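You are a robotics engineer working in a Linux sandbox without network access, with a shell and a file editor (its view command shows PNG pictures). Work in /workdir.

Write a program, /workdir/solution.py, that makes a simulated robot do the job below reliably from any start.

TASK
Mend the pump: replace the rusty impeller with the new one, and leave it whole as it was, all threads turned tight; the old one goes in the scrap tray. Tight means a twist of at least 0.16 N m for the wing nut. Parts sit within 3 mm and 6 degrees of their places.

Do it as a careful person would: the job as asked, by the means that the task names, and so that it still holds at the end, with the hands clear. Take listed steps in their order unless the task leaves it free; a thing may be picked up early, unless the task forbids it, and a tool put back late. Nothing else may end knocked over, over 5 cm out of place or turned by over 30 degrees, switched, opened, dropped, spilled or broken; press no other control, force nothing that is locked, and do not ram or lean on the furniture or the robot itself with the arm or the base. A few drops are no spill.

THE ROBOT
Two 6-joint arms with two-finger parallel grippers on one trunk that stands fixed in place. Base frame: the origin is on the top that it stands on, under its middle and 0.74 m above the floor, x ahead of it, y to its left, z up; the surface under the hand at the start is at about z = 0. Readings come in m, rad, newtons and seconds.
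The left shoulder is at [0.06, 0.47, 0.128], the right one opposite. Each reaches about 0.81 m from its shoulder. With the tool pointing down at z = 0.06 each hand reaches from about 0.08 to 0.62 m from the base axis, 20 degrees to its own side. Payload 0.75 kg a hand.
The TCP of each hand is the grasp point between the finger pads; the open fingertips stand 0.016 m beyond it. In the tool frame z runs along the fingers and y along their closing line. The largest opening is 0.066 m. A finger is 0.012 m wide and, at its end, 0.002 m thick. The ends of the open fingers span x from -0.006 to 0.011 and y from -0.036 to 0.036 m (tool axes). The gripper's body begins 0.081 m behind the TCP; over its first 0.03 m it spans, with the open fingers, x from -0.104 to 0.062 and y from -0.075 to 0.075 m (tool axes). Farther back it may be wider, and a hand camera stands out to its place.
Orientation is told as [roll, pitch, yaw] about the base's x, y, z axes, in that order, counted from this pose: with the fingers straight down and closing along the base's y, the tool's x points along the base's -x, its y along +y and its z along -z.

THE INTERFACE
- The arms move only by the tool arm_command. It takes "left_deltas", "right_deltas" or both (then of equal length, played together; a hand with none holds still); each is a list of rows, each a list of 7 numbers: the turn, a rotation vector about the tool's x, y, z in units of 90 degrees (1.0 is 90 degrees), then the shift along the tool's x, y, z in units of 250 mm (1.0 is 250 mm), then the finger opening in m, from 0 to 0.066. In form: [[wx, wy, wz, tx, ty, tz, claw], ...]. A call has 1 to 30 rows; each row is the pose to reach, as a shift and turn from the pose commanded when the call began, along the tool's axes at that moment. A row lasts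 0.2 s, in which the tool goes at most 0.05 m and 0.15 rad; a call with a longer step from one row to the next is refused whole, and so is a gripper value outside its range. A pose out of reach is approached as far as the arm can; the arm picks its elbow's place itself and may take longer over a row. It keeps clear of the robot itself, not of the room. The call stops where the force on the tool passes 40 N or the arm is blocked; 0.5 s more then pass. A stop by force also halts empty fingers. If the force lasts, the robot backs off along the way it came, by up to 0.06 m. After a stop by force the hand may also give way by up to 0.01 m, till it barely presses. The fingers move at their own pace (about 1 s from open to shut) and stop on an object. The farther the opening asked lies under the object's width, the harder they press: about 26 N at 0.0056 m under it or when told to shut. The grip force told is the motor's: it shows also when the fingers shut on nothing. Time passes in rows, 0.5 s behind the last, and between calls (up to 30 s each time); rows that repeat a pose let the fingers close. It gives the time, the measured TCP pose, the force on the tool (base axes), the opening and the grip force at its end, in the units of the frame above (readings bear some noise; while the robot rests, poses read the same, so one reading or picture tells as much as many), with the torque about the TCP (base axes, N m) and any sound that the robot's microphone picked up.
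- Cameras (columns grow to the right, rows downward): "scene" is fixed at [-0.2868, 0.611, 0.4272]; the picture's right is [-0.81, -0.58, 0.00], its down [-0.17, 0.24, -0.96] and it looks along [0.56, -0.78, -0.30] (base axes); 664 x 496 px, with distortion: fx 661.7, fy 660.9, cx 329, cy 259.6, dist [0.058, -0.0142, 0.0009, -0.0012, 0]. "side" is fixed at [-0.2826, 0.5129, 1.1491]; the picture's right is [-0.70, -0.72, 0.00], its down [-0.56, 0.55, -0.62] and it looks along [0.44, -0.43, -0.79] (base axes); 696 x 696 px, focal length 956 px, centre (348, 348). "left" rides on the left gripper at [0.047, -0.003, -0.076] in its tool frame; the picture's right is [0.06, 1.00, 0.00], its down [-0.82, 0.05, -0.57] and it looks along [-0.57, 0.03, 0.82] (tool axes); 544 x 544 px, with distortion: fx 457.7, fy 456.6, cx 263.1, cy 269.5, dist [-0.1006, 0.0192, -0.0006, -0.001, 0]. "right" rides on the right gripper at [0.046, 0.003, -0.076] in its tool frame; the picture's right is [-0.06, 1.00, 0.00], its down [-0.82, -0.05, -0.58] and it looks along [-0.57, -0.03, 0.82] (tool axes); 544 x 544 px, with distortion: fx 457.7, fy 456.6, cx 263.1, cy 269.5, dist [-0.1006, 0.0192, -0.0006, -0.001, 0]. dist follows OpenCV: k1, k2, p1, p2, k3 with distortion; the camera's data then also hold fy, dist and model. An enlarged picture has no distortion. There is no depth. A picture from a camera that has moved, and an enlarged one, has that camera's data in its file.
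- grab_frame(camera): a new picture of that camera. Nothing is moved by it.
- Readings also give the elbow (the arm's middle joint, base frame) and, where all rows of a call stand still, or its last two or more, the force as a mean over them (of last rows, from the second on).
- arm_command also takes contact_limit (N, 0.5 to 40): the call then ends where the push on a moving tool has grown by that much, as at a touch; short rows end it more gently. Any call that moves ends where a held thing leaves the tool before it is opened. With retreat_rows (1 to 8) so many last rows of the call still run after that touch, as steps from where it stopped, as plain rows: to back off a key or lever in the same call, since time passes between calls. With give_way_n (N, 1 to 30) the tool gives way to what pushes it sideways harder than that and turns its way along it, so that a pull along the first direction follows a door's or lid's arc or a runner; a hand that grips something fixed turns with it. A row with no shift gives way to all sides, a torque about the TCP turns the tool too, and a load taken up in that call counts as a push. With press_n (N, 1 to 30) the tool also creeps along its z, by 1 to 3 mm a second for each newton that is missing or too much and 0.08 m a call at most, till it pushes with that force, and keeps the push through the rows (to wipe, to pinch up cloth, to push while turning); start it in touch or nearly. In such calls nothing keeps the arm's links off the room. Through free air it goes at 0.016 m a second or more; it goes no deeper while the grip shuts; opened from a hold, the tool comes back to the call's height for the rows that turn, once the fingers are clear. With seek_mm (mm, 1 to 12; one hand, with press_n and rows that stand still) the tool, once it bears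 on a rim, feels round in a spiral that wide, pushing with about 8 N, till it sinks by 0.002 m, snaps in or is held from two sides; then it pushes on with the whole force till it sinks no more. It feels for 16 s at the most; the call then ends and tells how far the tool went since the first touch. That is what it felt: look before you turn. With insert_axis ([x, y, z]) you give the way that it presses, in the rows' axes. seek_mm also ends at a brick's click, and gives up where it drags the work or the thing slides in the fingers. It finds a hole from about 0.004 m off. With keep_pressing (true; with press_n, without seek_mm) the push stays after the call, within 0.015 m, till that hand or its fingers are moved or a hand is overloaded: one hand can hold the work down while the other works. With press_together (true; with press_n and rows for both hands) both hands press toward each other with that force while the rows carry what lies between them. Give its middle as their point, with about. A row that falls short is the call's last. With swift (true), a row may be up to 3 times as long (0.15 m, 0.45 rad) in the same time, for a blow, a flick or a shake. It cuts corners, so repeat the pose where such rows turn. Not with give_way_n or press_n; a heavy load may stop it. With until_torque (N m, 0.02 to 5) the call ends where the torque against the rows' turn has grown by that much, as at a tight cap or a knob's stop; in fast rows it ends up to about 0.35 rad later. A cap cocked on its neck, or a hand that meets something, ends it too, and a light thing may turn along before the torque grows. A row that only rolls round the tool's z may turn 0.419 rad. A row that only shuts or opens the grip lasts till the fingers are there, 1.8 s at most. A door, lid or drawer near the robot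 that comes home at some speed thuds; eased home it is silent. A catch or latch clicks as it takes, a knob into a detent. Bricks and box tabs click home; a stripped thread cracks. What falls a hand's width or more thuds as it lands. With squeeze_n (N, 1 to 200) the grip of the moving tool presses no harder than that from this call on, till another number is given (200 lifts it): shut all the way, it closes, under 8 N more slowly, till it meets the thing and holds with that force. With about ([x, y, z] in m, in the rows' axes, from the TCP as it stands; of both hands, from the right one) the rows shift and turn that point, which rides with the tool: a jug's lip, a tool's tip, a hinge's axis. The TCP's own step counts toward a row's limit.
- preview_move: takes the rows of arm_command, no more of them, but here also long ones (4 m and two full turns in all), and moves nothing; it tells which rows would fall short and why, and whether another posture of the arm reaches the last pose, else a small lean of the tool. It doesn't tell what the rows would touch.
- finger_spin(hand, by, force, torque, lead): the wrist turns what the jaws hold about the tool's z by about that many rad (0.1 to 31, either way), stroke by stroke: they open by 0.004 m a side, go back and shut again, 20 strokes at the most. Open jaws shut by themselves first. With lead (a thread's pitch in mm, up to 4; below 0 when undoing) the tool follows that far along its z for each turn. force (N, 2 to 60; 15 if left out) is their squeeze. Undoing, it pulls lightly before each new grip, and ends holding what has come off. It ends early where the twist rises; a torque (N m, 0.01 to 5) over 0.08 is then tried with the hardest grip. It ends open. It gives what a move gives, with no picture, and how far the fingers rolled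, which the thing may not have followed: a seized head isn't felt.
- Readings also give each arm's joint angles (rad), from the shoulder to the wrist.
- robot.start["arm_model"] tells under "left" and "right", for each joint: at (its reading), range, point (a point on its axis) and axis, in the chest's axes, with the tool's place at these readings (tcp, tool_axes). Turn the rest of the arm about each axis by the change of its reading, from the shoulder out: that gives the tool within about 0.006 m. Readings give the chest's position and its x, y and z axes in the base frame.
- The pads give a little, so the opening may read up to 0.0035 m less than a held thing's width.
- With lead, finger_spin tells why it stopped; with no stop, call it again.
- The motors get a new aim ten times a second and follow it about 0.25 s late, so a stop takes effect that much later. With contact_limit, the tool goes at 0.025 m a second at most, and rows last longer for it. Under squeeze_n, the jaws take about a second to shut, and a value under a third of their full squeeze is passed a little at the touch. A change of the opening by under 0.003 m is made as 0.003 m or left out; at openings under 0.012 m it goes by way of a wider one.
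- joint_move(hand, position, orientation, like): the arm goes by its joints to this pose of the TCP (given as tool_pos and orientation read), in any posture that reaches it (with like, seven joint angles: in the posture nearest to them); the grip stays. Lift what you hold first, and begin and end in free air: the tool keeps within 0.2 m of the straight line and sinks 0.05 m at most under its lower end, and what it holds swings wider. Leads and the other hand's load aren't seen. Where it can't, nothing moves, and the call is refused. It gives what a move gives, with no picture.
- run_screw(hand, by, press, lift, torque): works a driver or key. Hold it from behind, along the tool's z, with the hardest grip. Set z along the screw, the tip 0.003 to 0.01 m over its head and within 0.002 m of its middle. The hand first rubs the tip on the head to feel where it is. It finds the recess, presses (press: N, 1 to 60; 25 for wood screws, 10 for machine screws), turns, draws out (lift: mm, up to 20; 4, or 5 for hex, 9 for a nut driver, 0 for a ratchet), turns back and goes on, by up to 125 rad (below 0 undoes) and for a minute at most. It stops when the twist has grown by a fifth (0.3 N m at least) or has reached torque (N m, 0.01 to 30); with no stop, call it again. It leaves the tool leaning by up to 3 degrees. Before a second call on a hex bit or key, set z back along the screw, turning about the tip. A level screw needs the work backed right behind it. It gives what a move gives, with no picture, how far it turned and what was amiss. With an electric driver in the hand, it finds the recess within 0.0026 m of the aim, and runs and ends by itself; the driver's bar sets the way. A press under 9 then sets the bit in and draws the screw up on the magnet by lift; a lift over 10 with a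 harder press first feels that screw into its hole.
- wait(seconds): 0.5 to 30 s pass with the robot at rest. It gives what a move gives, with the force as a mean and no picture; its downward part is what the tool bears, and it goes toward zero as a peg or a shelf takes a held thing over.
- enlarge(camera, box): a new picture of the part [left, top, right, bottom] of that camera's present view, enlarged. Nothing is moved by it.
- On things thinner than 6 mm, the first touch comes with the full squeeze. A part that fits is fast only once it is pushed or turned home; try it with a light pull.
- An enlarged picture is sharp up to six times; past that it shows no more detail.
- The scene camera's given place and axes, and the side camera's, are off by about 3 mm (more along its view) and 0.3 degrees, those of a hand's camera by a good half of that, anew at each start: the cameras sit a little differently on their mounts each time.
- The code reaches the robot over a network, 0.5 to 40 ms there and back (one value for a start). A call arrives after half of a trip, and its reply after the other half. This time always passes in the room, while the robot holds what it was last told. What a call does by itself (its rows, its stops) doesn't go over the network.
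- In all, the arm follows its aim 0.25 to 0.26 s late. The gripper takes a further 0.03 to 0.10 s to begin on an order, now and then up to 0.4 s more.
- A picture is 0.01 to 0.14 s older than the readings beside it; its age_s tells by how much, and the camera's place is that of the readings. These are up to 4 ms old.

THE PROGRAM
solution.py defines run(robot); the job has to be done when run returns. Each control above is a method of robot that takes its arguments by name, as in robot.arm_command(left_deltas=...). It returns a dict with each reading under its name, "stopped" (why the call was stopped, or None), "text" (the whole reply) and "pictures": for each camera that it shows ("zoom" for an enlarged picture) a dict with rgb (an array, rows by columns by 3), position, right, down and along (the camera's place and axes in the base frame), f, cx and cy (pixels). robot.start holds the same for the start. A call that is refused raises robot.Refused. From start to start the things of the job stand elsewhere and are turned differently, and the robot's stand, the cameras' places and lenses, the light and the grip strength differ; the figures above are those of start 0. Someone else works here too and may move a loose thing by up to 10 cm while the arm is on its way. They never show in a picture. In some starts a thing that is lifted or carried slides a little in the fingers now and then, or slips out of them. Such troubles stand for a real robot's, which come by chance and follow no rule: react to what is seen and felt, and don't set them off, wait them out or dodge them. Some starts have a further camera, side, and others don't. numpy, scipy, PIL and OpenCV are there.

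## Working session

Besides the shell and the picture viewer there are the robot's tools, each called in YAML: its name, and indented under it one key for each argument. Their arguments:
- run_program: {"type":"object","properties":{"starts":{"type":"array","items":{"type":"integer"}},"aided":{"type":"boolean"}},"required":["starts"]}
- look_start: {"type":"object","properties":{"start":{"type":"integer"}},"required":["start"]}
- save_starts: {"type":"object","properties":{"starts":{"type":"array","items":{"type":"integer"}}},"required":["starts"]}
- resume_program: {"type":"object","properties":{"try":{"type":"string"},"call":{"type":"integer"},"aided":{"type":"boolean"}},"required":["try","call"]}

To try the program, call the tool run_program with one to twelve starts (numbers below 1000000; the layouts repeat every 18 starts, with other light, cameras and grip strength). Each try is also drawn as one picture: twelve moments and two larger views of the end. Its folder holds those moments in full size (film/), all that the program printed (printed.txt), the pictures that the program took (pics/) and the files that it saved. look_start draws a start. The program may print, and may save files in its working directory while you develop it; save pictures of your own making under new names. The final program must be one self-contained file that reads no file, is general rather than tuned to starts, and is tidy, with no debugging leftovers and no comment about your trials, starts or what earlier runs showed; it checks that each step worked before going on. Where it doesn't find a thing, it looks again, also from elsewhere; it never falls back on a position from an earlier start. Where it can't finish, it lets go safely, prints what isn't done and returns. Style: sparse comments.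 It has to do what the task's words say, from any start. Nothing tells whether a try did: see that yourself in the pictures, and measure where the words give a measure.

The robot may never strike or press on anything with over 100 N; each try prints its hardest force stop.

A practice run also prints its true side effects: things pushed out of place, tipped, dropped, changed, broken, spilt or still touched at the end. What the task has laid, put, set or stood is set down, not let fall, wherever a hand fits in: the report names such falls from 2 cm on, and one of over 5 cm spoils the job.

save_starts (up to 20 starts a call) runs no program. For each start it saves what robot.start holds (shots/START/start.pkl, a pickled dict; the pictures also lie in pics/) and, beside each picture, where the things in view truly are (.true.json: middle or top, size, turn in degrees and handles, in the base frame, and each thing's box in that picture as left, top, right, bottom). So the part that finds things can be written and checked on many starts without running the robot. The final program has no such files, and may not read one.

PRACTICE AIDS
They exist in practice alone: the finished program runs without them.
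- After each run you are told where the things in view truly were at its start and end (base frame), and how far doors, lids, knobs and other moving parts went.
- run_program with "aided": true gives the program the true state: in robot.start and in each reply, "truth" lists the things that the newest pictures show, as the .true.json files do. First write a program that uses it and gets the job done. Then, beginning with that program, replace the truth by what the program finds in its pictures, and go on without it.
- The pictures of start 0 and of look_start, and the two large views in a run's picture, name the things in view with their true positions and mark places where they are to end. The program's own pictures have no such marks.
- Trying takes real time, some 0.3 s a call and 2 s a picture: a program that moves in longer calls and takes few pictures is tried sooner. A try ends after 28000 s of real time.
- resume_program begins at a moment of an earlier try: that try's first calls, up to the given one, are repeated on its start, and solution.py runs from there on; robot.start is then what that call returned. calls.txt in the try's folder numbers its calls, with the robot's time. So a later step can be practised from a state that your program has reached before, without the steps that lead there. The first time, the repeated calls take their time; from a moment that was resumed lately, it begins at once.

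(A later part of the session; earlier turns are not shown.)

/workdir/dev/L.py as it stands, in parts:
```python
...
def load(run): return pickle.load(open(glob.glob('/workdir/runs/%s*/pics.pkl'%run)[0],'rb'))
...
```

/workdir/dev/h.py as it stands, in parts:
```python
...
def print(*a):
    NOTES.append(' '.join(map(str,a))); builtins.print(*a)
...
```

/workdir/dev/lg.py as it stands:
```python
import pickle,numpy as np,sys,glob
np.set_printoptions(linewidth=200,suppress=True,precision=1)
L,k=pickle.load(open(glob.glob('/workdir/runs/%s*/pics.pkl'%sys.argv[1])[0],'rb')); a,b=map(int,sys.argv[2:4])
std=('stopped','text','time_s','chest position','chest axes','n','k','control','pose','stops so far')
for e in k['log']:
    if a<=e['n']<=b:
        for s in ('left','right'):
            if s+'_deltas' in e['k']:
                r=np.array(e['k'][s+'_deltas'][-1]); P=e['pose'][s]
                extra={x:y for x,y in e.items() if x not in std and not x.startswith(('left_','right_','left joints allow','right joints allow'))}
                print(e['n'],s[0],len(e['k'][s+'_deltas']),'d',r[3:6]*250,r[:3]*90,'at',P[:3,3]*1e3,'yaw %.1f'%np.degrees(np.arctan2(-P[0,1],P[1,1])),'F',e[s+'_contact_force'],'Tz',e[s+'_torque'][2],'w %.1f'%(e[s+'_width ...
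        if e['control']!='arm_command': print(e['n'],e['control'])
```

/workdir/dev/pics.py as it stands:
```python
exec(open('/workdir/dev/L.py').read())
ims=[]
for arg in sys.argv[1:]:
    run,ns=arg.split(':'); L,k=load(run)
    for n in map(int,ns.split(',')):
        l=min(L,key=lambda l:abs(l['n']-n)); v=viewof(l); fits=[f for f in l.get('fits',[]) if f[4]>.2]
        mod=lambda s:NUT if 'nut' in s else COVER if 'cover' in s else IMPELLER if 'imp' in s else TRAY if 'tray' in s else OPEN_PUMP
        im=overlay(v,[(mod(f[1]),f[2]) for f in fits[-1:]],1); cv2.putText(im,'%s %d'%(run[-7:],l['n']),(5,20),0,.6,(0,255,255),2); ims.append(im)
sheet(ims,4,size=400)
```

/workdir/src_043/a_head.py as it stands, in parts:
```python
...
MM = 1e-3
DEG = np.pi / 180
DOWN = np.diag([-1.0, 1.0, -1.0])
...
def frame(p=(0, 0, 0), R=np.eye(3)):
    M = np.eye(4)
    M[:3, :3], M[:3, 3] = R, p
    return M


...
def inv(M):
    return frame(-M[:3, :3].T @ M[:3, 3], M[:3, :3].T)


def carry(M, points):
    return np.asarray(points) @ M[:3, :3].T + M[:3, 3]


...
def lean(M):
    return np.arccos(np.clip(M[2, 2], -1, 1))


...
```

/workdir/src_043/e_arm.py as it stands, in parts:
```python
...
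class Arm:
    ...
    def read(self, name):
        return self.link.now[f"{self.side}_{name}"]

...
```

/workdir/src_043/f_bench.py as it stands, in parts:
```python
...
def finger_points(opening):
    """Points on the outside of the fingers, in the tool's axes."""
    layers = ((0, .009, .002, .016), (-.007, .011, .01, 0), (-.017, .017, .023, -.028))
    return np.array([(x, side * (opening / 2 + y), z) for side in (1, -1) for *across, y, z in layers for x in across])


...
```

View /workdir/runs/044_start17/film.png

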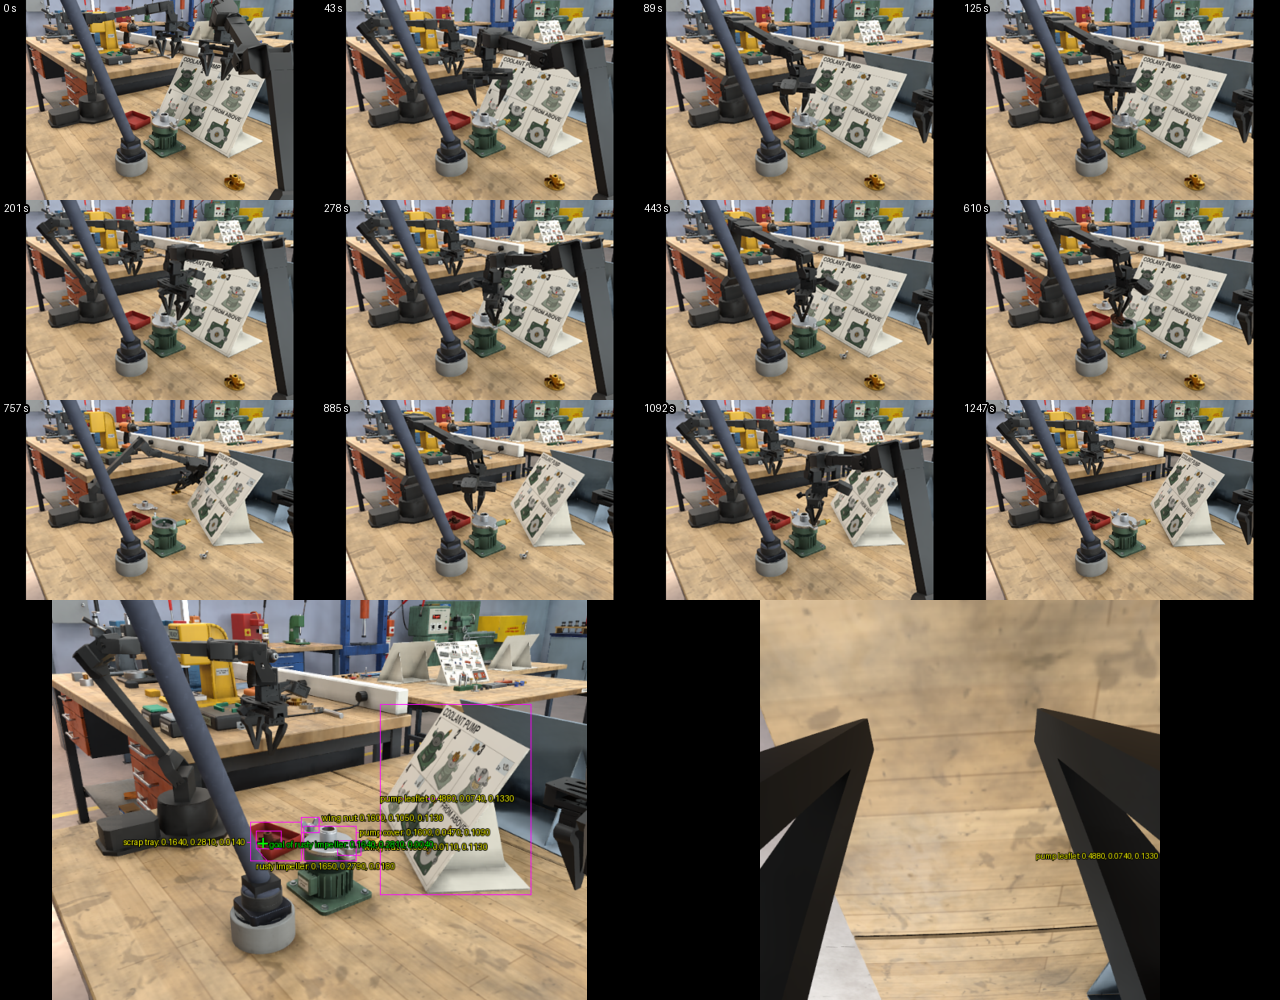

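```bash
cd /workdir && grep -n -E 'DROP|fell|====|While|plan|stand up|set down|room|arrived|inspect.*nut|anyhow.*score' runs/044_start10/notes.txt | cut -c1-170 | sed 's/  */ /g' | tail -22; python3 dev/lg.py 044_start10 728 752 | cut -c1-260
```

```text
212:[721] ==== t721, t=955
213:[721] fell right wing nut at [257600. -16400. 124000.] pump [261300. 43900. 100000.]
214:[726] inspect right wing nut score 0.09 share 1.00 [ 6. -1.8 6. 0. 0. -85.1] | true [ 2.2 -120. -95.9 0. 0. 89.9] tilt 0
217:[728] inspect right wing nut score 0.22 share 0.45 [ -8.4 -17.2 3.9 0. -0. 24.5] | true [ 66.3 16.9 -98. 0. -0. 19.5] tilt 0
219:[735] inspect right wing nut score 0.05 share 1.00 [ 4.3 -1.2 0. 0. 0. 82.6] | true [-113. 338.9 -101.9 0. 0. 77.6] tilt 0
221:[735] inspect right wing nut score 0.11 share 0.85 [ -0.6 -19.1 0.1 0. -0. 50.9] | true [-195.9 243.1 -101.8 0. -0. 45.9] tilt 0
223:[735] inspect right wing nut score 0.08 share 1.00 [-4.7 1. -0. -0. 0. 50.1] | true [-116. 323.1 -101.9 -0. 0. 45.1] tilt 0
225:[735] inspect right wing nut score 0.07 share 1.00 [ 12.9 6.5 0.1 -0. 0. -51.1] | true [-116.4 400.6 -101.8 -0. 0. -56.1] tilt 0
227:[737] inspect right wing nut score 0.09 share 1.00 [ 8.9 8.2 -0. -0. 0. -65.6] | true [-114.4 402.3 -101.9 -0. 0. -70.6] tilt 0
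229:[737] inspect right wing nut score 0.10 share 1.00 [-17.6 -12.6 0.2 0. -0. -84.5] | true [-170.8 279.5 -101.7 0. -0. -89.5] tilt 0
230:[737] anyhow right wing nut score 0.29 share 1.17 [-13.3 -14.5 21.2 122.8 4.8 122.1] | mid [-155.5 277.1 -91.8] lean 90 tilt 0 z 113
231:While trying to screw on the right wing nut: the left arm was stopped on its way
232:[738] ==== t738, t=1014
233:[742] inspect right wing nut score 0.07 share 1.00 [ -9. -11.2 -1.7 -0. -0. 26.6] | true [-164.5 265.9 -101.9 -0. -0. 21.6] tilt 0
235:[742] inspect right wing nut score 0.05 share 1.00 [ 7.3 -10.5 0.1 0. 0. -38.9] | true [-140. 269.6 -101.8 0. 0. -43.9] tilt 0
237:While trying to screw on the right wing nut: the left arm was stopped on its way
238:[745] ==== t745, t=1031
239:[749] inspect right wing nut score 0.09 share 1.00 [ -8.9 -10.6 -1.8 0. -0. 25.9] | true [-164.4 266.5 -102. 0. -0. 20.9] tilt 0
241:[749] inspect right wing nut score 0.11 share 0.19 [ -5.5 -11.6 -0. 0. -0. -46.1] | true [-266.8 274.6 -101.9 0. -0. -51.1] tilt 0
243:[749] inspect right wing nut score 0.10 share 1.00 [ 7.7 -12.2 0. 0. -0. 60.8] | true [-109.6 321.9 -101.9 0. -0. 55.8] tilt 0
245:[749] inspect right wing nut score 0.10 share 1.00 [ 1.7 -16.9 -0.1 -0. -0. 65.8] | true [-157.6 251.3 -102. -0. -0. 60.8] tilt 0
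247:While trying to screw on the right wing nut: the left arm was stopped on its way
729 r 8 d [ 27.5 -81.1 -18.9] [  0.7   0.2 -28.2] at [179.1 -14.5 197.9] yaw -0.3 F [1.5, 9.2, 1.9] Tz -0.05 w 66.0 
731 r 16 d [-71.9 -79.4  -1.4] [ -0.1  -0.3 -85.8] at [252.2 -93.6 201.6] yaw 85.6 F [1.9, 3.3, 0.5] Tz -0.03 w 66.0 
733 r 16 d [279.6  16.8   2.6] [-0.1 -0.5 86. ] at [ 221.4 -377.9  202.4] yaw 0.3 F [0.7, 2.4, 0.9] Tz 0.01 w 66.0 
734 l 8 d [122.9  88.3  30.8] [-0.9 -1.2 18.3] at [ 88.9 461.2 167.2] yaw -16.8 F [1.6, 1.8, 2.3] Tz -0.01 w 65.5 
736 l 12 d [-13.4 112.1  -6.5] [-4.7  0.6 56.4] at [122.2 551.1 162.2] yaw -74.5 F [-1.7, 0.4, -1.3] Tz -0.06 w 65.5 
738 l 18 d [-166.1 -153.8   -8.5] [   5.6    8.4 -103. ] at [ 99.8 485.7 164.6] yaw -40.9 F [1.0, 0.5, 2.3] Tz -0.01 w 65.5 {'left hand out of reach, approached as far as the arm can': "row 7 (row 7: the arm would meet the robot's body; short by 0.013 m and 0.
739 l 12 d [-126.7   78.1  -45.7] [-0.5 -8.3 70.7] at [245.5 470.3 212.1] yaw -112.5 F [0.8, -1.1, -3.6] Tz 0.04 w 65.5 
740 joint_move
741 l 16 d [-132.9 -187.3   39.4] [  5.7  13.2 -95. ] at [ 51.3 395.5 166.8] yaw -17.6 F [-0.8, 0.0, 1.8] Tz -0.06 w 65.5 
743 l 6 d [ 33.7 -21.9 -32.2] [ -1.4   0.5 -17.2] at [ 15.5 380.3 198. ] yaw -0.1 F [1.3, 0.4, -1.8] Tz 0.01 w 65.5 
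745 l 14 d [-46.  118.1  33.7] [-7.3 -2.3 74.5] at [ 26.5 443.9 180.2] yaw -45.4 F [-2.6, -5.1, 9.3] Tz -0.12 w 64.8 {'left hand out of reach, approached as far as the arm can': "row 9 (row 9: the arm would meet the robot's body; short by 0.007 m and 0.07 rad)
746 l 5 d [-35.5 -36.1 -42.2] [  5.6   0.9 -28.6] at [ 35.3 406.6 210.9] yaw -17.7 F [-0.3, 1.8, -3.4] Tz -0.04 w 65.5 
747 joint_move
748 l 10 d [-41.  -49.5  44.6] [  1.1  -2.7 -47.3] at [ 54.4 350.3 166.8] yaw 28.6 F [2.0, 0.6, 1.7] Tz -0.1 w 65.5 
750 l 8 d [ 19.5  51.8 -33.1] [-2.1 -0.1 29.2] at [ 16.1 379.7 199.8] yaw 0.6 F [0.6, 2.0, -3.7] Tz 0.11 w 65.5 
752 l 6 d [-49.7  98.6  33.5] [-4.8 -3.4 17.6] at [ 34.9 438.9 179.1] yaw -11.2 F [-4.6, -4.8, 8.1] Tz 0.08 w 64.8 {'left hand out of reach, approached as far as the arm can': "row 4 (row 4: the arm would meet the robot's body; short by 0.007 m and 0.017 rad)"
```

```bash
cd /workdir && for s in 8 9; do echo ---- $s; grep -n -E 'DROP|fell|====|While|plan|stand up|set down|room|arrived|last look|anyhow.*score|shut' runs/044_start$s/notes.txt | grep -v 'shut.* 0.015'| cut -c1-170 | sed 's/  */ /g' | tail -48; done
```

```text
---- 8
75:[230] stand up left wing nut [-1.1 -2.7 -0.1 -0.2 0.1 0.2] 55.5377 [ 0.7 -0.3 -0.6]
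77:[234] anyhow left wing nut score 0.42 share 1.00 [ 5.2 -4.9 14.3 -75.2 109.9 -63. ] | mid [-1.1 -0.2 1.7] lean 120 tilt 120 z 7
79:[236] anyhow left wing nut score 0.41 share 1.00 [ -8. 3.6 11.7 103.3 70.5 39.8] | mid [-0.1 -0.1 0.6] lean 120 tilt 120 z 7
80:[236] room 0.0506
81:[236] plan 4.5517 left 0.0385 0.0525 [-0.2 0.1 -1. ] 54.9999
82:[241] last look left wing nut score 0.40 share 1.00 [ 0.1 -0.2 0.3 0.7 -0.1 0.2] | mid [ 0.1 -0.2 0.8] lean 121 tilt 120 z 7
83:[253] shut left wing nut 0.0375
84:[256] stand up left wing nut [-0.5 -2.3 -0.7 -0.3 0.2 0.2] 55.2376 [ 0.7 -0.3 -0.6]
86:[260] anyhow left wing nut score 0.39 share 1.00 [ 6.4 -6.6 14.1 104.9 67.6 39.1] | mid [-1.1 -0.3 1.5] lean 120 tilt 120 z 7
88:[262] anyhow left wing nut score 0.40 share 1.00 [ -8.6 4.5 12.5 105.1 67.7 39.2] | mid [-0.9 0.4 1.1] lean 121 tilt 120 z 7
89:[262] room 0.0580
90:[262] plan 6.4154 left 0.0385 0.0525 [-0. 0. -1.] 64.9999
91:[267] last look left wing nut score 0.39 share 1.00 [ 0.4 0.2 0.1 -0.2 0.2 -0.2] | mid [-0.6 0.5 1.1] lean 121 tilt 120 z 7
92:[279] shut left wing nut 0.0375
93:[282] stand up left wing nut [-1.6 -1.8 0. -0. 0.5 0.1] 65.4428 [ 0.7 -0.3 -0.6]
95:[286] anyhow left wing nut score 0.39 share 1.00 [ 4.3 -5.3 14.6 106.8 64.2 36.1] | mid [-0.6 0.4 1.9] lean 121 tilt 120 z 7
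97:[288] anyhow left wing nut score 0.44 share 1.00 [ -8.8 3.2 12.3 106.9 63.6 37.8] | mid [-0.8 -0.9 1.2] lean 120 tilt 120 z 7
98:[288] room 0.0646
99:[288] plan 6.6885 left 0.0385 0.0525 [-0.3 0.2 -0.9] 44.9999
100:[293] last look left wing nut score 0.43 share 1.00 [ 0.7 0.3 -0.9 0.4 -0.1 -0.4] | mid [-0.1 -0.6 0.3] lean 120 tilt 120 z 7
101:[308] shut left wing nut 0.0375
102:[313] stand up left wing nut [-0.6 -2. -0. -0.2 0. -0.1] 45.4016 [ 0.7 -0.3 -0.6]
104:[317] anyhow left wing nut score 0.40 share 1.00 [ 7.1 -6.8 14.1 110.4 54.8 31.6] | mid [-0.5 -0.4 1.5] lean 120 tilt 120 z 7
106:[319] anyhow left wing nut score 0.40 share 1.00 [ -7. 6.4 12.5 -61.5 123.2 -70.6] | mid [0.1 0.2 1.1] lean 121 tilt 120 z 7
107:[319] room 0.0800
108:[319] plan 7.7549 left 0.0385 0.0525 [ 0.3 -0.2 -0.9] 90.0001
109:[325] last look left wing nut score 0.40 share 1.00 [-1.9 1.1 0. 0.3 -0.3 -0.1] | mid [-1.8 1.3 1.2] lean 120 tilt 120 z 7
110:[336] shut left wing nut 0.0375
111:[341] stand up left wing nut [-0.7 0.5 -0.5 -0. 0.1 -0.2] 89.7401 [ 0.7 -0.3 -0.6]
112:While trying to take off the left wing nut: the left wing nut does not stay upright
113:[343] ==== t343, t=501
114:[343] fell left wing nut at [138000. 220000. 0.] pump [306200. 50800. 100000.]
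116:[347] anyhow left wing nut score 0.40 share 1.00 [ -3.3 2.5 8.8 -66.9 80.8 -92.2] | mid [-0.2 -0.4 0.9] lean 90 tilt 90 z 8
118:[349] anyhow left wing nut score 0.38 share 1.00 [-10.3 4.1 8.5 -67.4 81.1 -92.4] | mid [-0.1 -0.3 0.9] lean 90 tilt 90 z 8
119:[349] room 0.0696
120:[349] plan 5.9813 left 0.0385 0.0525 [-0.3 0.3 -0.9] 15.0000
121:[354] last look left wing nut score 0.35 share 1.00 [ 0.4 0.2 -1.3 1. -0.9 0. ] | mid [ 0.3 -0.1 -0.3] lean 90 tilt 90 z 8
122:[369] shut left wing nut 0.0092
123:While trying to take off the left wing nut: the fingers missed the left wing nut
124:[370] ==== t370, t=534
125:[370] fell left wing nut at [135200. 222700. 7700.] pump [306200. 50800. 100000.]
127:[375] anyhow left wing nut score 0.39 share 1.01 [ -1.3 3.6 8.2 -81.3 56.3 -76.8] | mid [-0.3 -0.4 0.4] lean 89 tilt 90 z 8
129:[377] anyhow left wing nut score 0.42 share 1.00 [-11.4 -1.7 8.4 58.3 78. 67.1] | mid [-0.7 -0.8 0.2] lean 90 tilt 90 z 8
130:[377] room 0.0671
131:[377] plan 1.4082 left 0.0385 0.0525 [-0.6 -0.1 -0.8] 10.0000
132:[384] last look left wing nut score 0.43 share 1.00 [ 1.5 0.6 0.4 -1.6 0.1 -0.9] | mid [ 0.9 -0.4 0.6] lean 90 tilt 90 z 8
133:[397] shut left wing nut 0.0372
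135:While trying to take off the left wing nut: the left wing nut slipped out of the fingers
---- 9
39:[139] ==== t139, t=196
40:[139] fell left wing nut at [173700. 33100. 136100.] pump [258700. 43000. 100000.]
49:[158] anyhow left wing nut score 0.42 share 1.00 [ 6.3 4.2 23.4 23.8 177.9 -1.4] | mid [-1.3 -1. 1.3] lean 179 tilt 180 z 11
51:[160] anyhow left wing nut score 0.43 share 1.00 [ -0. -0.3 22.3 23.8 177.3 -0.2] | mid [-1.2 -1.4 1.1] lean 179 tilt 180 z 11
52:[160] room -0.0108
53:[160] plan 7.2601 left 0.0385 0.0525 [-0.3 -0.4 -0.9] 100.0000
54:[164] last look left wing nut score 0.38 share 1.00 [ 0.6 -0.2 -1.4 -0.1 1.6 0. ] | mid [-0.8 -1.6 -0.3] lean 179 tilt 180 z 11
56:While trying to take off the left wing nut: the fingers missed the left wing nut
57:[180] ==== t180, t=274
58:[180] fell left wing nut at [67000. 85500. 21800.] pump [258700. 43000. 100000.]
60:[185] anyhow left wing nut score 0.45 share 1.03 [ -2.8 -6.7 23. 173.2 45.8 -1.1] | mid [-0.6 -1.4 0.9] lean 179 tilt 180 z 11
62:[187] anyhow left wing nut score 0.47 share 1.00 [ 0.4 0.4 22.3 46. -173.5 1.5] | mid [-0.3 -1.3 0.7] lean 179 tilt 180 z 11
63:[187] room -0.0132
64:[187] plan 6.9536 left 0.0168 0.0308 [-0.6 -0.3 -0.8] 85.0000
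65:[193] last look left wing nut score 0.41 share 1.00 [1.1 0.4 0.2 0.1 0.2 0.4] | mid [ 0.8 -0.8 0.8] lean 179 tilt 180 z 11
67:[202] stand up left wing nut [ 0.7 2.1 -0.5 0.1 -0.2 -0.3] 85.1750 [ 0.6 -0.6 -0.6]
69:[206] anyhow left wing nut score 0.44 share 1.00 [ -9.9 10.8 1. 0.1 0.7 134.5] | mid [-2.6 1.9 1.1] lean 1 tilt 0 z 11
70:[206] room 0.0488
71:[209] last look left wing nut score 0.44 share 1.00 [-0.3 0.7 0.1 -0. 0. -0.1] | true [-2.7 2.7 0.7 -0. 0. -0.5] tilt 0
75:[218] set down left wing nut [ 0.3 -1.1 1.1 0.1 -0.2 0. ]
76:[221] ==== s3, t=340
97:[328] DROP right wing nut [ 1000. -76100. 151100.]
99:While trying to take off the right wing nut: the right wing nut slipped out of the fingers
100:[330] ==== t330, t=479
101:[330] fell right wing nut at [259800. -49700. 132600.] pump [258700. 43000. 100000.]
105:[335] anyhow right wing nut score 0.39 share 1.00 [ 2.4 -3.5 9.7 82.3 -63.2 -89.9] | mid [-1.3 -0.2 0.8] lean 89 tilt 89 z 9
107:[337] anyhow right wing nut score 0.40 share 1.02 [ 11.4 -2.3 9.4 80.1 -63.9 -88.6] | mid [-0.9 -1.2 1.7] lean 89 tilt 89 z 9
108:[337] room -0.0055
109:[337] plan 6.9307 right 0.0385 0.0465 [-0.5 0.2 -0.8] 65.0000
110:[342] last look right wing nut score 0.45 share 1.00 [ 1.7 0.8 -1.4 2. -1.1 0.2] | mid [ 0.8 -0.5 0.1] lean 90 tilt 89 z 9
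111:[357] shut right wing nut 0.0000
112:While trying to take off the right wing nut: the fingers missed the right wing nut
113:[358] ==== t358, t=518
114:[358] fell right wing nut at [316500. -29700. 9000.] pump [258700. 43000. 100000.]
116:[364] anyhow right wing nut score 0.39 share 0.90 [ 2.5 -2.4 9.9 -50.2 -133.2 78.8] | mid [ 0.4 -0.7 -2.6] lean 120 tilt 120 z 7
118:[366] anyhow right wing nut score 0.41 share 1.00 [ 5.7 7.8 14.8 112.5 -44. -20.5] | mid [ 0.1 -0.6 -1.2] lean 120 tilt 120 z 7
119:[366] room -0.0067
120:While trying to take off the right wing nut: the right wing nut lies where no hand gets hold of it
121:[366] ==== t366, t=534
123:[370] anyhow right wing nut score 0.39 share 1.01 [ 5.4 7.4 14.1 113.9 -38.4 -25.1] | mid [-0.7 -0.8 -0.5] lean 118 tilt 120 z 7
125:[372] anyhow right wing nut score 0.35 share 0.86 [ 7. 7.9 12.1 -49.6 -133.6 77.9] | mid [ 0.4 -0.4 -1.4] lean 120 tilt 120 z 7
126:[372] room -0.0057
127:While trying to take off the right wing nut: the right wing nut lies where no hand gets hold of it
128:[372] ==== t372, t=549
130:[376] anyhow right wing nut score 0.40 share 1.00 [ 5.8 7.3 13.5 -49.9 -132.7 78.3] | mid [ 0.1 -0.7 -1.2] lean 120 tilt 120 z 7
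132:[378] anyhow right wing nut score 0.40 share 1.01 [ 5.7 7.4 13.8 113.7 -38.6 -25. ] | mid [-0.4 -1. -0.4] lean 118 tilt 120 z 7
133:[378] room -0.0079
134:While trying to take off the right wing nut: the right wing nut lies where no hand gets hold of it
```

```bash
cd /workdir && cat > dev/slips.py <<'E'
import pickle,glob,numpy as np,re
np.set_printoptions(linewidth=200,suppress=True,precision=0)
n=0
for d in sorted(glob.glob('/workdir/runs/0[2-9]*')):
    try: L,k=pickle.load(open(d+'/pics.pkl','rb'))
    except Exception as e: continue
    log=k.get('log') if isinstance(k,dict) else None
    if not log or log[0]['n']>5: continue
    n+=1
    for i,e in enumerate(log):
        if e['stopped'] and 'left the tool' in e['stopped'] and 'pose' in e and e['pose']:
            s=list(e['pose'])[0]; p=log[i-1]; r=np.array(e['k'][s+'_deltas'])
            j=i
            while j and not (log[j-1][s+'_width']>log[j][s+'_width']+0.005 and j<i): j-=1
            print(d[-11:],e['n'],s,e['stopped'][11:18],'of',len(r),'w before %.1f'%(p[s+'_width']*1e3),'at',e['pose'][s][:3,3]*1e3,'from pump',(e['pose'][s][:2,3]-k['pump'][:2,3])*1e3,'t since grip %.1f'%(e['time_s']-log[j]['time_s']),'moved',(np.array(e[s+'_tool_pos'])-log[j][s+'_tool_pos'])*1e3)
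print(n,'runs')
E
python3 dev/slips.py; grep -l slipped runs/0[2-3][0-8]*/printed.txt | wc -l; grep -h -c . /dev/null; grep slipped runs/0[2-3][0-8]*/printed.txt | cut -c1-150
```

```text
023_start14 260 right row 9 ( of 30 w before 15.6 at [ 224. -117.  154.] from pump [-35. -63.] t since grip 7.3 moved [-35.  -5.  26.]
/029_start0 321 left row 2 ( of 2 w before 17.4 at [316. -19. 147.] from pump [  7. -11.] t since grip 6.5 moved [  7. -12.  25.]
/034_start0 379 left row 2 ( of 2 w before 17.4 at [311.  -8. 143.] from pump [ 2. -0.] t since grip 21.8 moved [-1. -1. 30.]
/034_start5 347 left row 2 ( of 2 w before 14.8 at [307. -10. 132.] from pump [ 3. -7.] t since grip 7.9 moved [ 7. -5. 21.]
/034_start7 425 left row 2 ( of 2 w before 17.2 at [137.  -1.  48.] from pump [-124.  -43.] t since grip 1.7 moved [ 0. -2. 20.]
035_start10 516 left row 6 ( of 13 w before 29.3 at [168. 192. 163.] from pump [-93. 148.] t since grip 3.9 moved [ 14. -28. 134.]
035_start14 261 right row 10  of 11 w before 29.1 at [ 112. -150.  114.] from pump [-147.  -96.] t since grip 5.1 moved [-146.  -96.   -7.]
035_start14 413 right row 1 ( of 15 w before 18.0 at [172.  -6.  57.] from pump [-87.  49.] t since grip 2.1 moved [ 0.  1. 27.]
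035_start15 385 left row 2 ( of 2 w before 14.8 at [312. -13. 134.] from pump [ 5. -9.] t since grip 10.2 moved [ 8. -7. 21.]
035_start15 434 left row 1 ( of 2 w before 13.9 at [297.  -4. 131.] from pump [-10.  -0.] t since grip 5.9 moved [-6.  2. 13.]
036_start10 406 left row 8 ( of 8 w before 17.3 at [283. 180. 158.] from pump [ 21. 136.] t since grip 21.2 moved [ 19. 133.  41.]
036_start10 430 left row 3 ( of 3 w before 17.0 at [167.  54.  51.] from pump [-94.  10.] t since grip 1.7 moved [ 0. -1. 21.]
036_start15 352 left row 2 ( of 2 w before 17.1 at [307.  -7. 136.] from pump [-0. -3.] t since grip 15.4 moved [ 2. -2. 25.]
036_start21 265 right row 5 ( of 13 w before 29.1 at [256. -46. 174.] from pump [-59. -41.] t since grip 4.4 moved [-58. -42.  49.]
036_start23 380 left row 2 ( of 2 w before 16.4 at [314.  -4. 142.] from pump [ 3. -2.] t since grip 17.7 moved [ 6. -0. 30.]
/039_start1 542 right row 6 ( of 7 w before 17.0 at [ 90. -16.  73.] from pump [-171.   36.] t since grip 1.9 moved [ 5.  1. 34.]
/039_start1 684 right row 1 ( of 17 w before 29.8 at [ 121. -229.   58.] from pump [-140. -176.] t since grip 2.9 moved [ 0.  1. 30.]
044_start10 528 left row 2 ( of 2 w before 29.0 at [135. 169.  95.] from pump [-126.  125.] t since grip 3.4 moved [-2. -1. 66.]
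044_start12 180 left row 9 ( of 14 w before 37.2 at [249. 290.  88.] from pump [ -9. 245.] t since grip 4.3 moved [ 62. 176.  63.]
044_start15 409 left row 2 ( of 2 w before 17.4 at [306.  -5. 138.] from pump [-1. -1.] t since grip 14.8 moved [ 2.  0. 25.]
/044_start8 399 left row 1 ( of 22 w before 38.9 at [161. 227.  52.] from pump [-145.  176.] t since grip 3.1 moved [ 3. -1. 34.]
60 runs
11
0
runs/034_start0/printed.txt:[380] TROUBLE scrap the rusty impeller the rusty impeller slipped out of the fingers
runs/034_start5/printed.txt:[348] TROUBLE scrap the rusty impeller the rusty impeller slipped out of the fingers
runs/034_start7/printed.txt:[426] TROUBLE fit the new impeller the new impeller slipped out of the fingers
runs/035_start10/printed.txt:While trying to fit the cover: the cover slipped out of the fingers
runs/035_start14/printed.txt:While trying to take off the cover: the cover slipped out of the fingers
runs/035_start14/printed.txt:While trying to fit the new impeller: the new impeller slipped out of the fingers
runs/035_start15/printed.txt:While trying to put the rusty impeller in the scrap tray: the rusty impeller slipped out of the fingers
runs/035_start15/printed.txt:While trying to put the rusty impeller in the scrap tray: the rusty impeller slipped out of the fingers
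runs/036_start10/printed.txt:While trying to put the rusty impeller in the scrap tray: the rusty impeller slipped out of the fingers
runs/036_start10/printed.txt:While trying to put the rusty impeller in the scrap tray: the rusty impeller slipped out of the fingers
runs/036_start15/printed.txt:While trying to put the rusty impeller in the scrap tray: the rusty impeller slipped out of the fingers
runs/036_start21/printed.txt:While trying to take off the cover: the cover slipped out of the fingers
runs/036_start23/printed.txt:While trying to put the rusty impeller in the scrap tray: the rusty impeller slipped out of the fingers
runs/037_start25/printed.txt:While trying to take off the left wing nut: the left wing nut slipped out of the fingers
```

```bash
cd /workdir && python3 dev/lg.py 044_start8 353 370 | cut -c1-150; echo; python3 dev/lg.py 044_start8 384 400 | cut -c1-150; echo;  python3 dev/lg.py 044_start9 342 358 | cut -c1-150; python3 dev/pics.py 044_start8:354,375,384 044_start9:164,342,364 044_start14:880 044_start10:732
```

```text
353 l 1 d [ 2.   2.4 -5.1] [ 0.3 -0.6  0.1] at [165.1 204.6  45.1] yaw -21.4 F [2.4, -4.6, -1.8] Tz 0.03 w 52.4 
355 l 4 d [-0.6 -4.4 36.6] [-0.4  0.7  0.8] at [159.7 209.2  19.5] yaw -21.2 F [3.7, -1.8, 12.2] Tz 0.07 w 51.8 
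356 l 1 d [ 0.   0.2 -6.6] [ 0.8 -1.   0.2] at [159.8 209.6  19.3] yaw -21.7 F [1.1, -4.2, 1.8] Tz 0.03 w 52.4 
357 l 1 d [1.4 1.1 8.1] [-1.   1.2 -0.3] at [159.8 209.7  19.3] yaw -21.6 F [3.5, -1.3, 9.1] Tz 0.01 w 52.4 
358 l 1 d [2.  1.1 1.9] [-0.3  0.6 -0.1] at [159.7 209.7  19.3] yaw -21.4 F [5.8, -3.1, 12.8] Tz 0.1 w 52.1 
359 l 1 d [0.4 1.6 1.5] [-0.6  0.1  0.3] at [159.7 209.8  19.3] yaw -21.3 F [5.0, -2.3, 13.3] Tz 0.17 w 52.4 
360 l 1 d [0.8 0.1 0.8] [-0.3  0.2  0. ] at [159.7 209.7  19.3] yaw -21.3 F [4.3, -3.4, 15.8] Tz 0.29 w 52.4 
361 l 1 d [ 1.  -0.3  0.6] [-0.2  0.2  0.2] at [159.8 209.8  19.2] yaw -21.3 F [6.8, -4.6, 14.9] Tz 0.23 w 52.4 
362 l 2 d [ -8.8  -3.  -10.6] [ 2.1 -2.1 -0.7] at [159.8 209.7  19.3] yaw -21.3 F [-0.8, 1.3, 7.1] Tz 0.05 w 52.4 
363 l 2 d [-0.8  0.2  1.3] [-0.1 -0.1  0. ] at [159.8 209.7  19.3] yaw -21.4 F [-1.2, 1.8, 6.9] Tz 0.08 w 52.4 
364 l 2 d [-0.9  0.2  1.4] [-0.1 -0.1  0. ] at [159.8 209.6  19.2] yaw -21.6 F [-2.0, 2.1, 11.9] Tz 0.1 w 52.4 
365 l 2 d [-0.9  0.2  1.5] [-0.1 -0.1  0. ] at [159.8 209.4  19.3] yaw -21.6 F [-0.6, 0.4, 17.3] Tz 0.01 w 51.8 
366 l 2 d [-0.8  0.2  1.4] [-0.1 -0.1  0. ] at [159.8 209.2  19.3] yaw -21.9 F [-1.2, 0.3, 18.5] Tz 0.02 w 51.8 
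367 l 2 d [-0.8  0.2  1.4] [-0.1 -0.1  0. ] at [159.8 209.2  19.2] yaw -22.1 F [-1.9, 2.1, 22.9] Tz -0.02 w 51.8 
368 l 2 d [  5.8  -1.3 -10. ] [ 0.8  1.  -0.3] at [158.8 211.2  20.3] yaw -21.9 F [0.0, 1.3, 0.4] Tz -0.08 w 52.4 
369 l 1 d [0. 0. 0.] [0. 0. 0.] at [158.6 211.2  20.4] yaw -21.8 F [-1.5, 2.7, 0.5] Tz 0.03 w 9.2 
370 l 1 d [0. 0. 0.] [0. 0. 0.] at [158.2 210.6  20. ] yaw -21.7 F [-0.2, -1.6, 0.7] Tz -0.04 w 52.4 

385 l 4 d [ 1.4  4.  31.2] [0.3 0.2 0.9] at [159.3 227.8  18.3] yaw -173.1 F [1.3, -0.1, 2.7] Tz 0.02 w 52.4 
386 l 1 d [-2.1  0.4 -6.1] [-0.9  0.5 -0.2] at [158.  228.1  18.8] yaw -173.4 F [2.8, -3.6, -3.5] Tz 0.06 w 52.4 
387 l 1 d [-0.1 -0.8 -0.8] [-0.3  0.  -0.1] at [157.3 228.5  21.1] yaw -173.4 F [2.6, -3.9, -2.2] Tz -0.05 w 52.4 
388 l 1 d [ 4.2 -2.8  6.6] [ 1.2 -0.6 -0.7] at [156.9 230.3  17.9] yaw -173.1 F [0.8, -1.0, 4.7] Tz 0.02 w 52.6 
389 l 1 d [-3.8  7.8 -8.7] [-1.1  1.3  1.7] at [159.3 227.3  20.2] yaw -173.3 F [-1.5, 1.5, -2.7] Tz 0.06 w 52.4 
390 l 1 d [-1.4 -4.2  3.3] [ 0.5 -0.3 -0.3] at [158.7 227.4  20.1] yaw -173.6 F [3.3, -1.9, -2.6] Tz -0.03 w 52.4 
391 l 1 d [ 0.9 -1.8 -0.6] [-0.4 -0.3 -0.7] at [157.8 228.3  19.6] yaw -173.7 F [1.9, -4.3, -2.1] Tz -0.01 w 52.4 
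392 l 2 d [ 8.8 -0.7  3. ] [1.4 1.5 0.6] at [160.1 229.5  17.8] yaw -174.2 F [-2.1, -0.2, 8.2] Tz 0.03 w 52.4 
393 l 2 d [1.1 0.2 1.4] [-0. -0.  0.] at [160.1 229.5  17.8] yaw -174.2 F [-1.7, 0.8, 12.2] Tz 0.08 w 52.4 
394 l 2 d [ 3.1 -1.9  0.9] [0.5 0.7 0.2] at [160.1 229.5  17.8] yaw -174.2 F [-3.9, 0.2, 17.1] Tz 0.26 w 52.4 
395 l 2 d [ 3.1 -1.9  1. ] [0.5 0.7 0.2] at [160.2 229.5  17.8] yaw -174.3 F [-4.4, -0.1, 20.8] Tz 0.27 w 52.4 
396 l 2 d [-12.2   7.7  -4.3] [-2.2 -2.8 -0.7] at [159.4 227.1  18.1] yaw -173.5 F [-0.4, 0.6, 1.2] Tz -0.05 w 52.4 
397 l 1 d [0. 0. 0.] [0. 0. 0.] at [158.8 227.8  17.9] yaw -173.6 F [0.0, 0.6, 1.3] Tz -0.08 w 37.2 
398 l 7 d [-18.7   0.6 -28.9] [-0.4  1.1  0.4] at [161.  226.8  47.6] yaw -173.9 F [-0.6, -0.3, -3.1] Tz 0.0 w 38.9 
399 l 22 d [-12.7  10.9  16.4] [ -4.7  62.5 -95.8] at [161.  226.8  51.9] yaw -173.9 F [-0.5, 0.2, -0.5] Tz 0.03 w 0.0 {'stopped in row 1 (left hand)'
400 joint_move

343 r 4 d [ 6.5  1.8 41.1] [-0.8 -0.2 -0.1] at [305.7 -29.7  24.1] yaw 173.5 F [1.3, -0.3, 2.5] Tz -0.03 w 47.0 
344 r 1 d [-2.4 -2.1 -5.2] [ 0.5  0.4 -0.2] at [305.9 -29.   23.1] yaw 173.3 F [3.5, 3.7, 1.2] Tz 0.04 w 47.0 
345 r 1 d [-1.6  2.1  2.3] [-0.5 -0.5  0.2] at [305.6 -29.2  22.9] yaw 172.7 F [7.9, 7.9, 2.8] Tz -0.04 w 47.5 
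346 r 1 d [0.9 3.5 6.4] [-1.1 -0.4  0.2] at [305.6 -29.4  22.8] yaw 172.7 F [5.5, 5.3, 5.0] Tz -0.15 w 47.8 
347 r 1 d [-1.3  1.3  2. ] [-0.6 -0.1 -0.2] at [305.4 -29.8  22.9] yaw 172.8 F [5.8, 5.1, 4.1] Tz -0.23 w 48.2 
348 r 1 d [-0.  -4.7 -3.3] [ 0.4  0.6 -0.7] at [305.6 -29.5  23.1] yaw 173.3 F [1.1, 0.5, 2.1] Tz -0.2 w 47.8 
349 r 1 d [-1.6  1.   3.2] [ 0.1 -0.9  0.5] at [305.6 -29.4  23.1] yaw 173.3 F [3.9, 1.9, 2.9] Tz -0.09 w 47.7 
350 r 2 d [14.3  5.5 -9.4] [-0.4  3.2  0.2] at [305.7 -29.5  23.1] yaw 173.3 F [-0.8, 1.7, 5.6] Tz -0.54 w 47.7 
351 r 2 d [4.6 4.5 3.2] [-1.1  0.8 -0. ] at [306.2 -29.5  23.3] yaw 173.6 F [-4.7, -2.8, 8.7] Tz -0.86 w 47.0 
352 r 2 d [4.4 4.5 3. ] [-1.1  0.8 -0. ] at [306.5 -29.8  23.2] yaw 173.8 F [-1.5, 1.9, 10.4] Tz -1.02 w 47.4 
353 r 2 d [4.5 4.5 3.3] [-1.1  0.8 -0. ] at [307.  -30.1  23. ] yaw 174.3 F [-3.5, 0.3, 12.5] Tz -1.19 w 47.7 
354 r 2 d [4.4 4.5 3.5] [-1.1  0.8 -0.1] at [308.1 -30.4  23. ] yaw 174.7 F [-4.2, 0.6, 15.6] Tz -1.26 w 47.4 
355 r 2 d [4.3 4.4 3.3] [-1.1  0.8 -0.1] at [309.  -30.6  22.9] yaw 175.1 F [-4.7, 1.0, 19.1] Tz -1.38 w 47.7 
356 r 3 d [-30.1 -29.7 -26.6] [ 8.  -5.7  0.2] at [304.1 -30.3  27.8] yaw 173.9 F [-3.0, -3.5, 0.7] Tz 0.05 w 47.0 
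357 r 1 d [0. 0. 0.] [0. 0. 0.] at [303.9 -29.7  28. ] yaw 173.8 F [-2.1, -3.3, 0.2] Tz 0.04 w 0.0 
358 r 1 d [0. 0. 0.] [0. 0. 0.] at [304.4 -29.3  28.1] yaw 173.6 F [-2.5, -2.0, 0.6] Tz -0.06 w 46.6 
```

View /workdir/v/a.png

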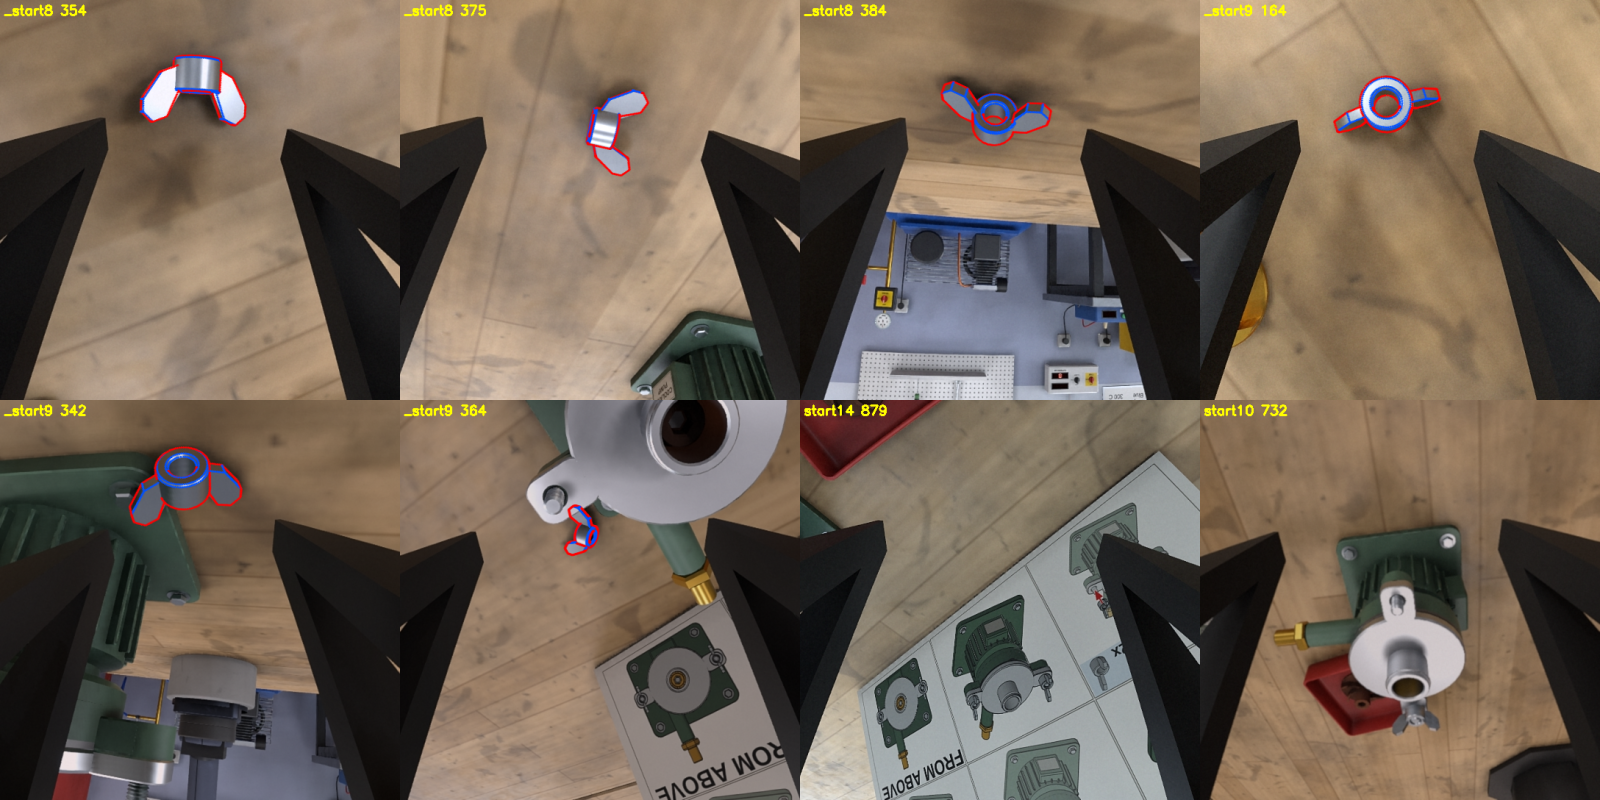

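```bash
cd /workdir && cat > dev/t17.py <<'E'
exec(open('/workdir/dev/L.py').read())
for run in sorted(glob.glob('/workdir/runs/039_*')+glob.glob('/workdir/runs/04[0-4]_*')):
    L,k=pickle.load(open(run+'/pics.pkl','rb'))
    for l in L:
        for f in l.get('fits',[]):
            if f[0]=='last look' and 'nut' in f[1] and lean(f[2])>0.2:
                P=f[2]; T=l['tool']; tips=carry(P,np.array([(19.4,0,17),(-19.4,0,17),(0,0,5.6)])*MM)
                sh=[e for e in k['log'] if e['n']>l['n'] and e['control']=='arm_command' and e['k'].get(l['h']+'_deltas',[[1]*7])[-1][6]==0][0]
                G=sh['pose'][l['h']]; pre=[e for e in k['log'] if e['n']==sh['n']-1][0]['pose'][l['h']]
                print(run[-11:],l['n'],'lean %.0f'%(lean(P)/DEG),'tips z',(tips[:,2]*1e3).round(1),'pitch %.0f'%(lean(T@frame(R=DOWN))/DEG),'tips in tool',(carry(inv(pre),tips[:2])*1e3).round(1).tolist(),'w %.1f'%(sh[l['h']+'_width']*1e3),'low %.1f'%(1e3*carry(pre,finger_points(pre is not None and 0.052))[:,2].min()))
E
python3 dev/t17.py
```

```text
/039_start1 162 lean 91 tips z [12.1  4.6  8.5] pitch 19 tips in tool [[2.2, 19.2, 8.1], [3.9, -19.2, 13.7]] w 37.2 low 0.4
/039_start1 196 lean 90 tips z [12.7  6.3  9.5] pitch 20 tips in tool [[4.9, 18.7, 5.9], [3.1, -19.6, 11.7]] w 37.2 low 1.1
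/039_start4 496 lean 91 tips z [13.5  5.9  9.9] pitch 40 tips in tool [[1.3, -19.1, 8.4], [6.2, 19.0, 14.0]] w 37.2 low 2.5Traceback (most recent call last):
  File "/workdir/dev/t17.py", line 8, in <module>
    sh=[e for e in k['log'] if e['n']>l['n'] and e['control']=='arm_command' and e['k'].get(l['h']+'_deltas',[[1]*7])[-1][6]==0][0]
       ~~~~~~~~~~~~~~~~~~~~~~~~~~~~~~~~~~~~~~~~~~~~~~~~~~~~~~~~~~~~~~~~~~~~~~~~~~~~~~~~~~~~~~~~~~~~~~~~~~~~~~~~~~~~~~~~~~~~~~~~~^^^
IndexError: list index out of range
```

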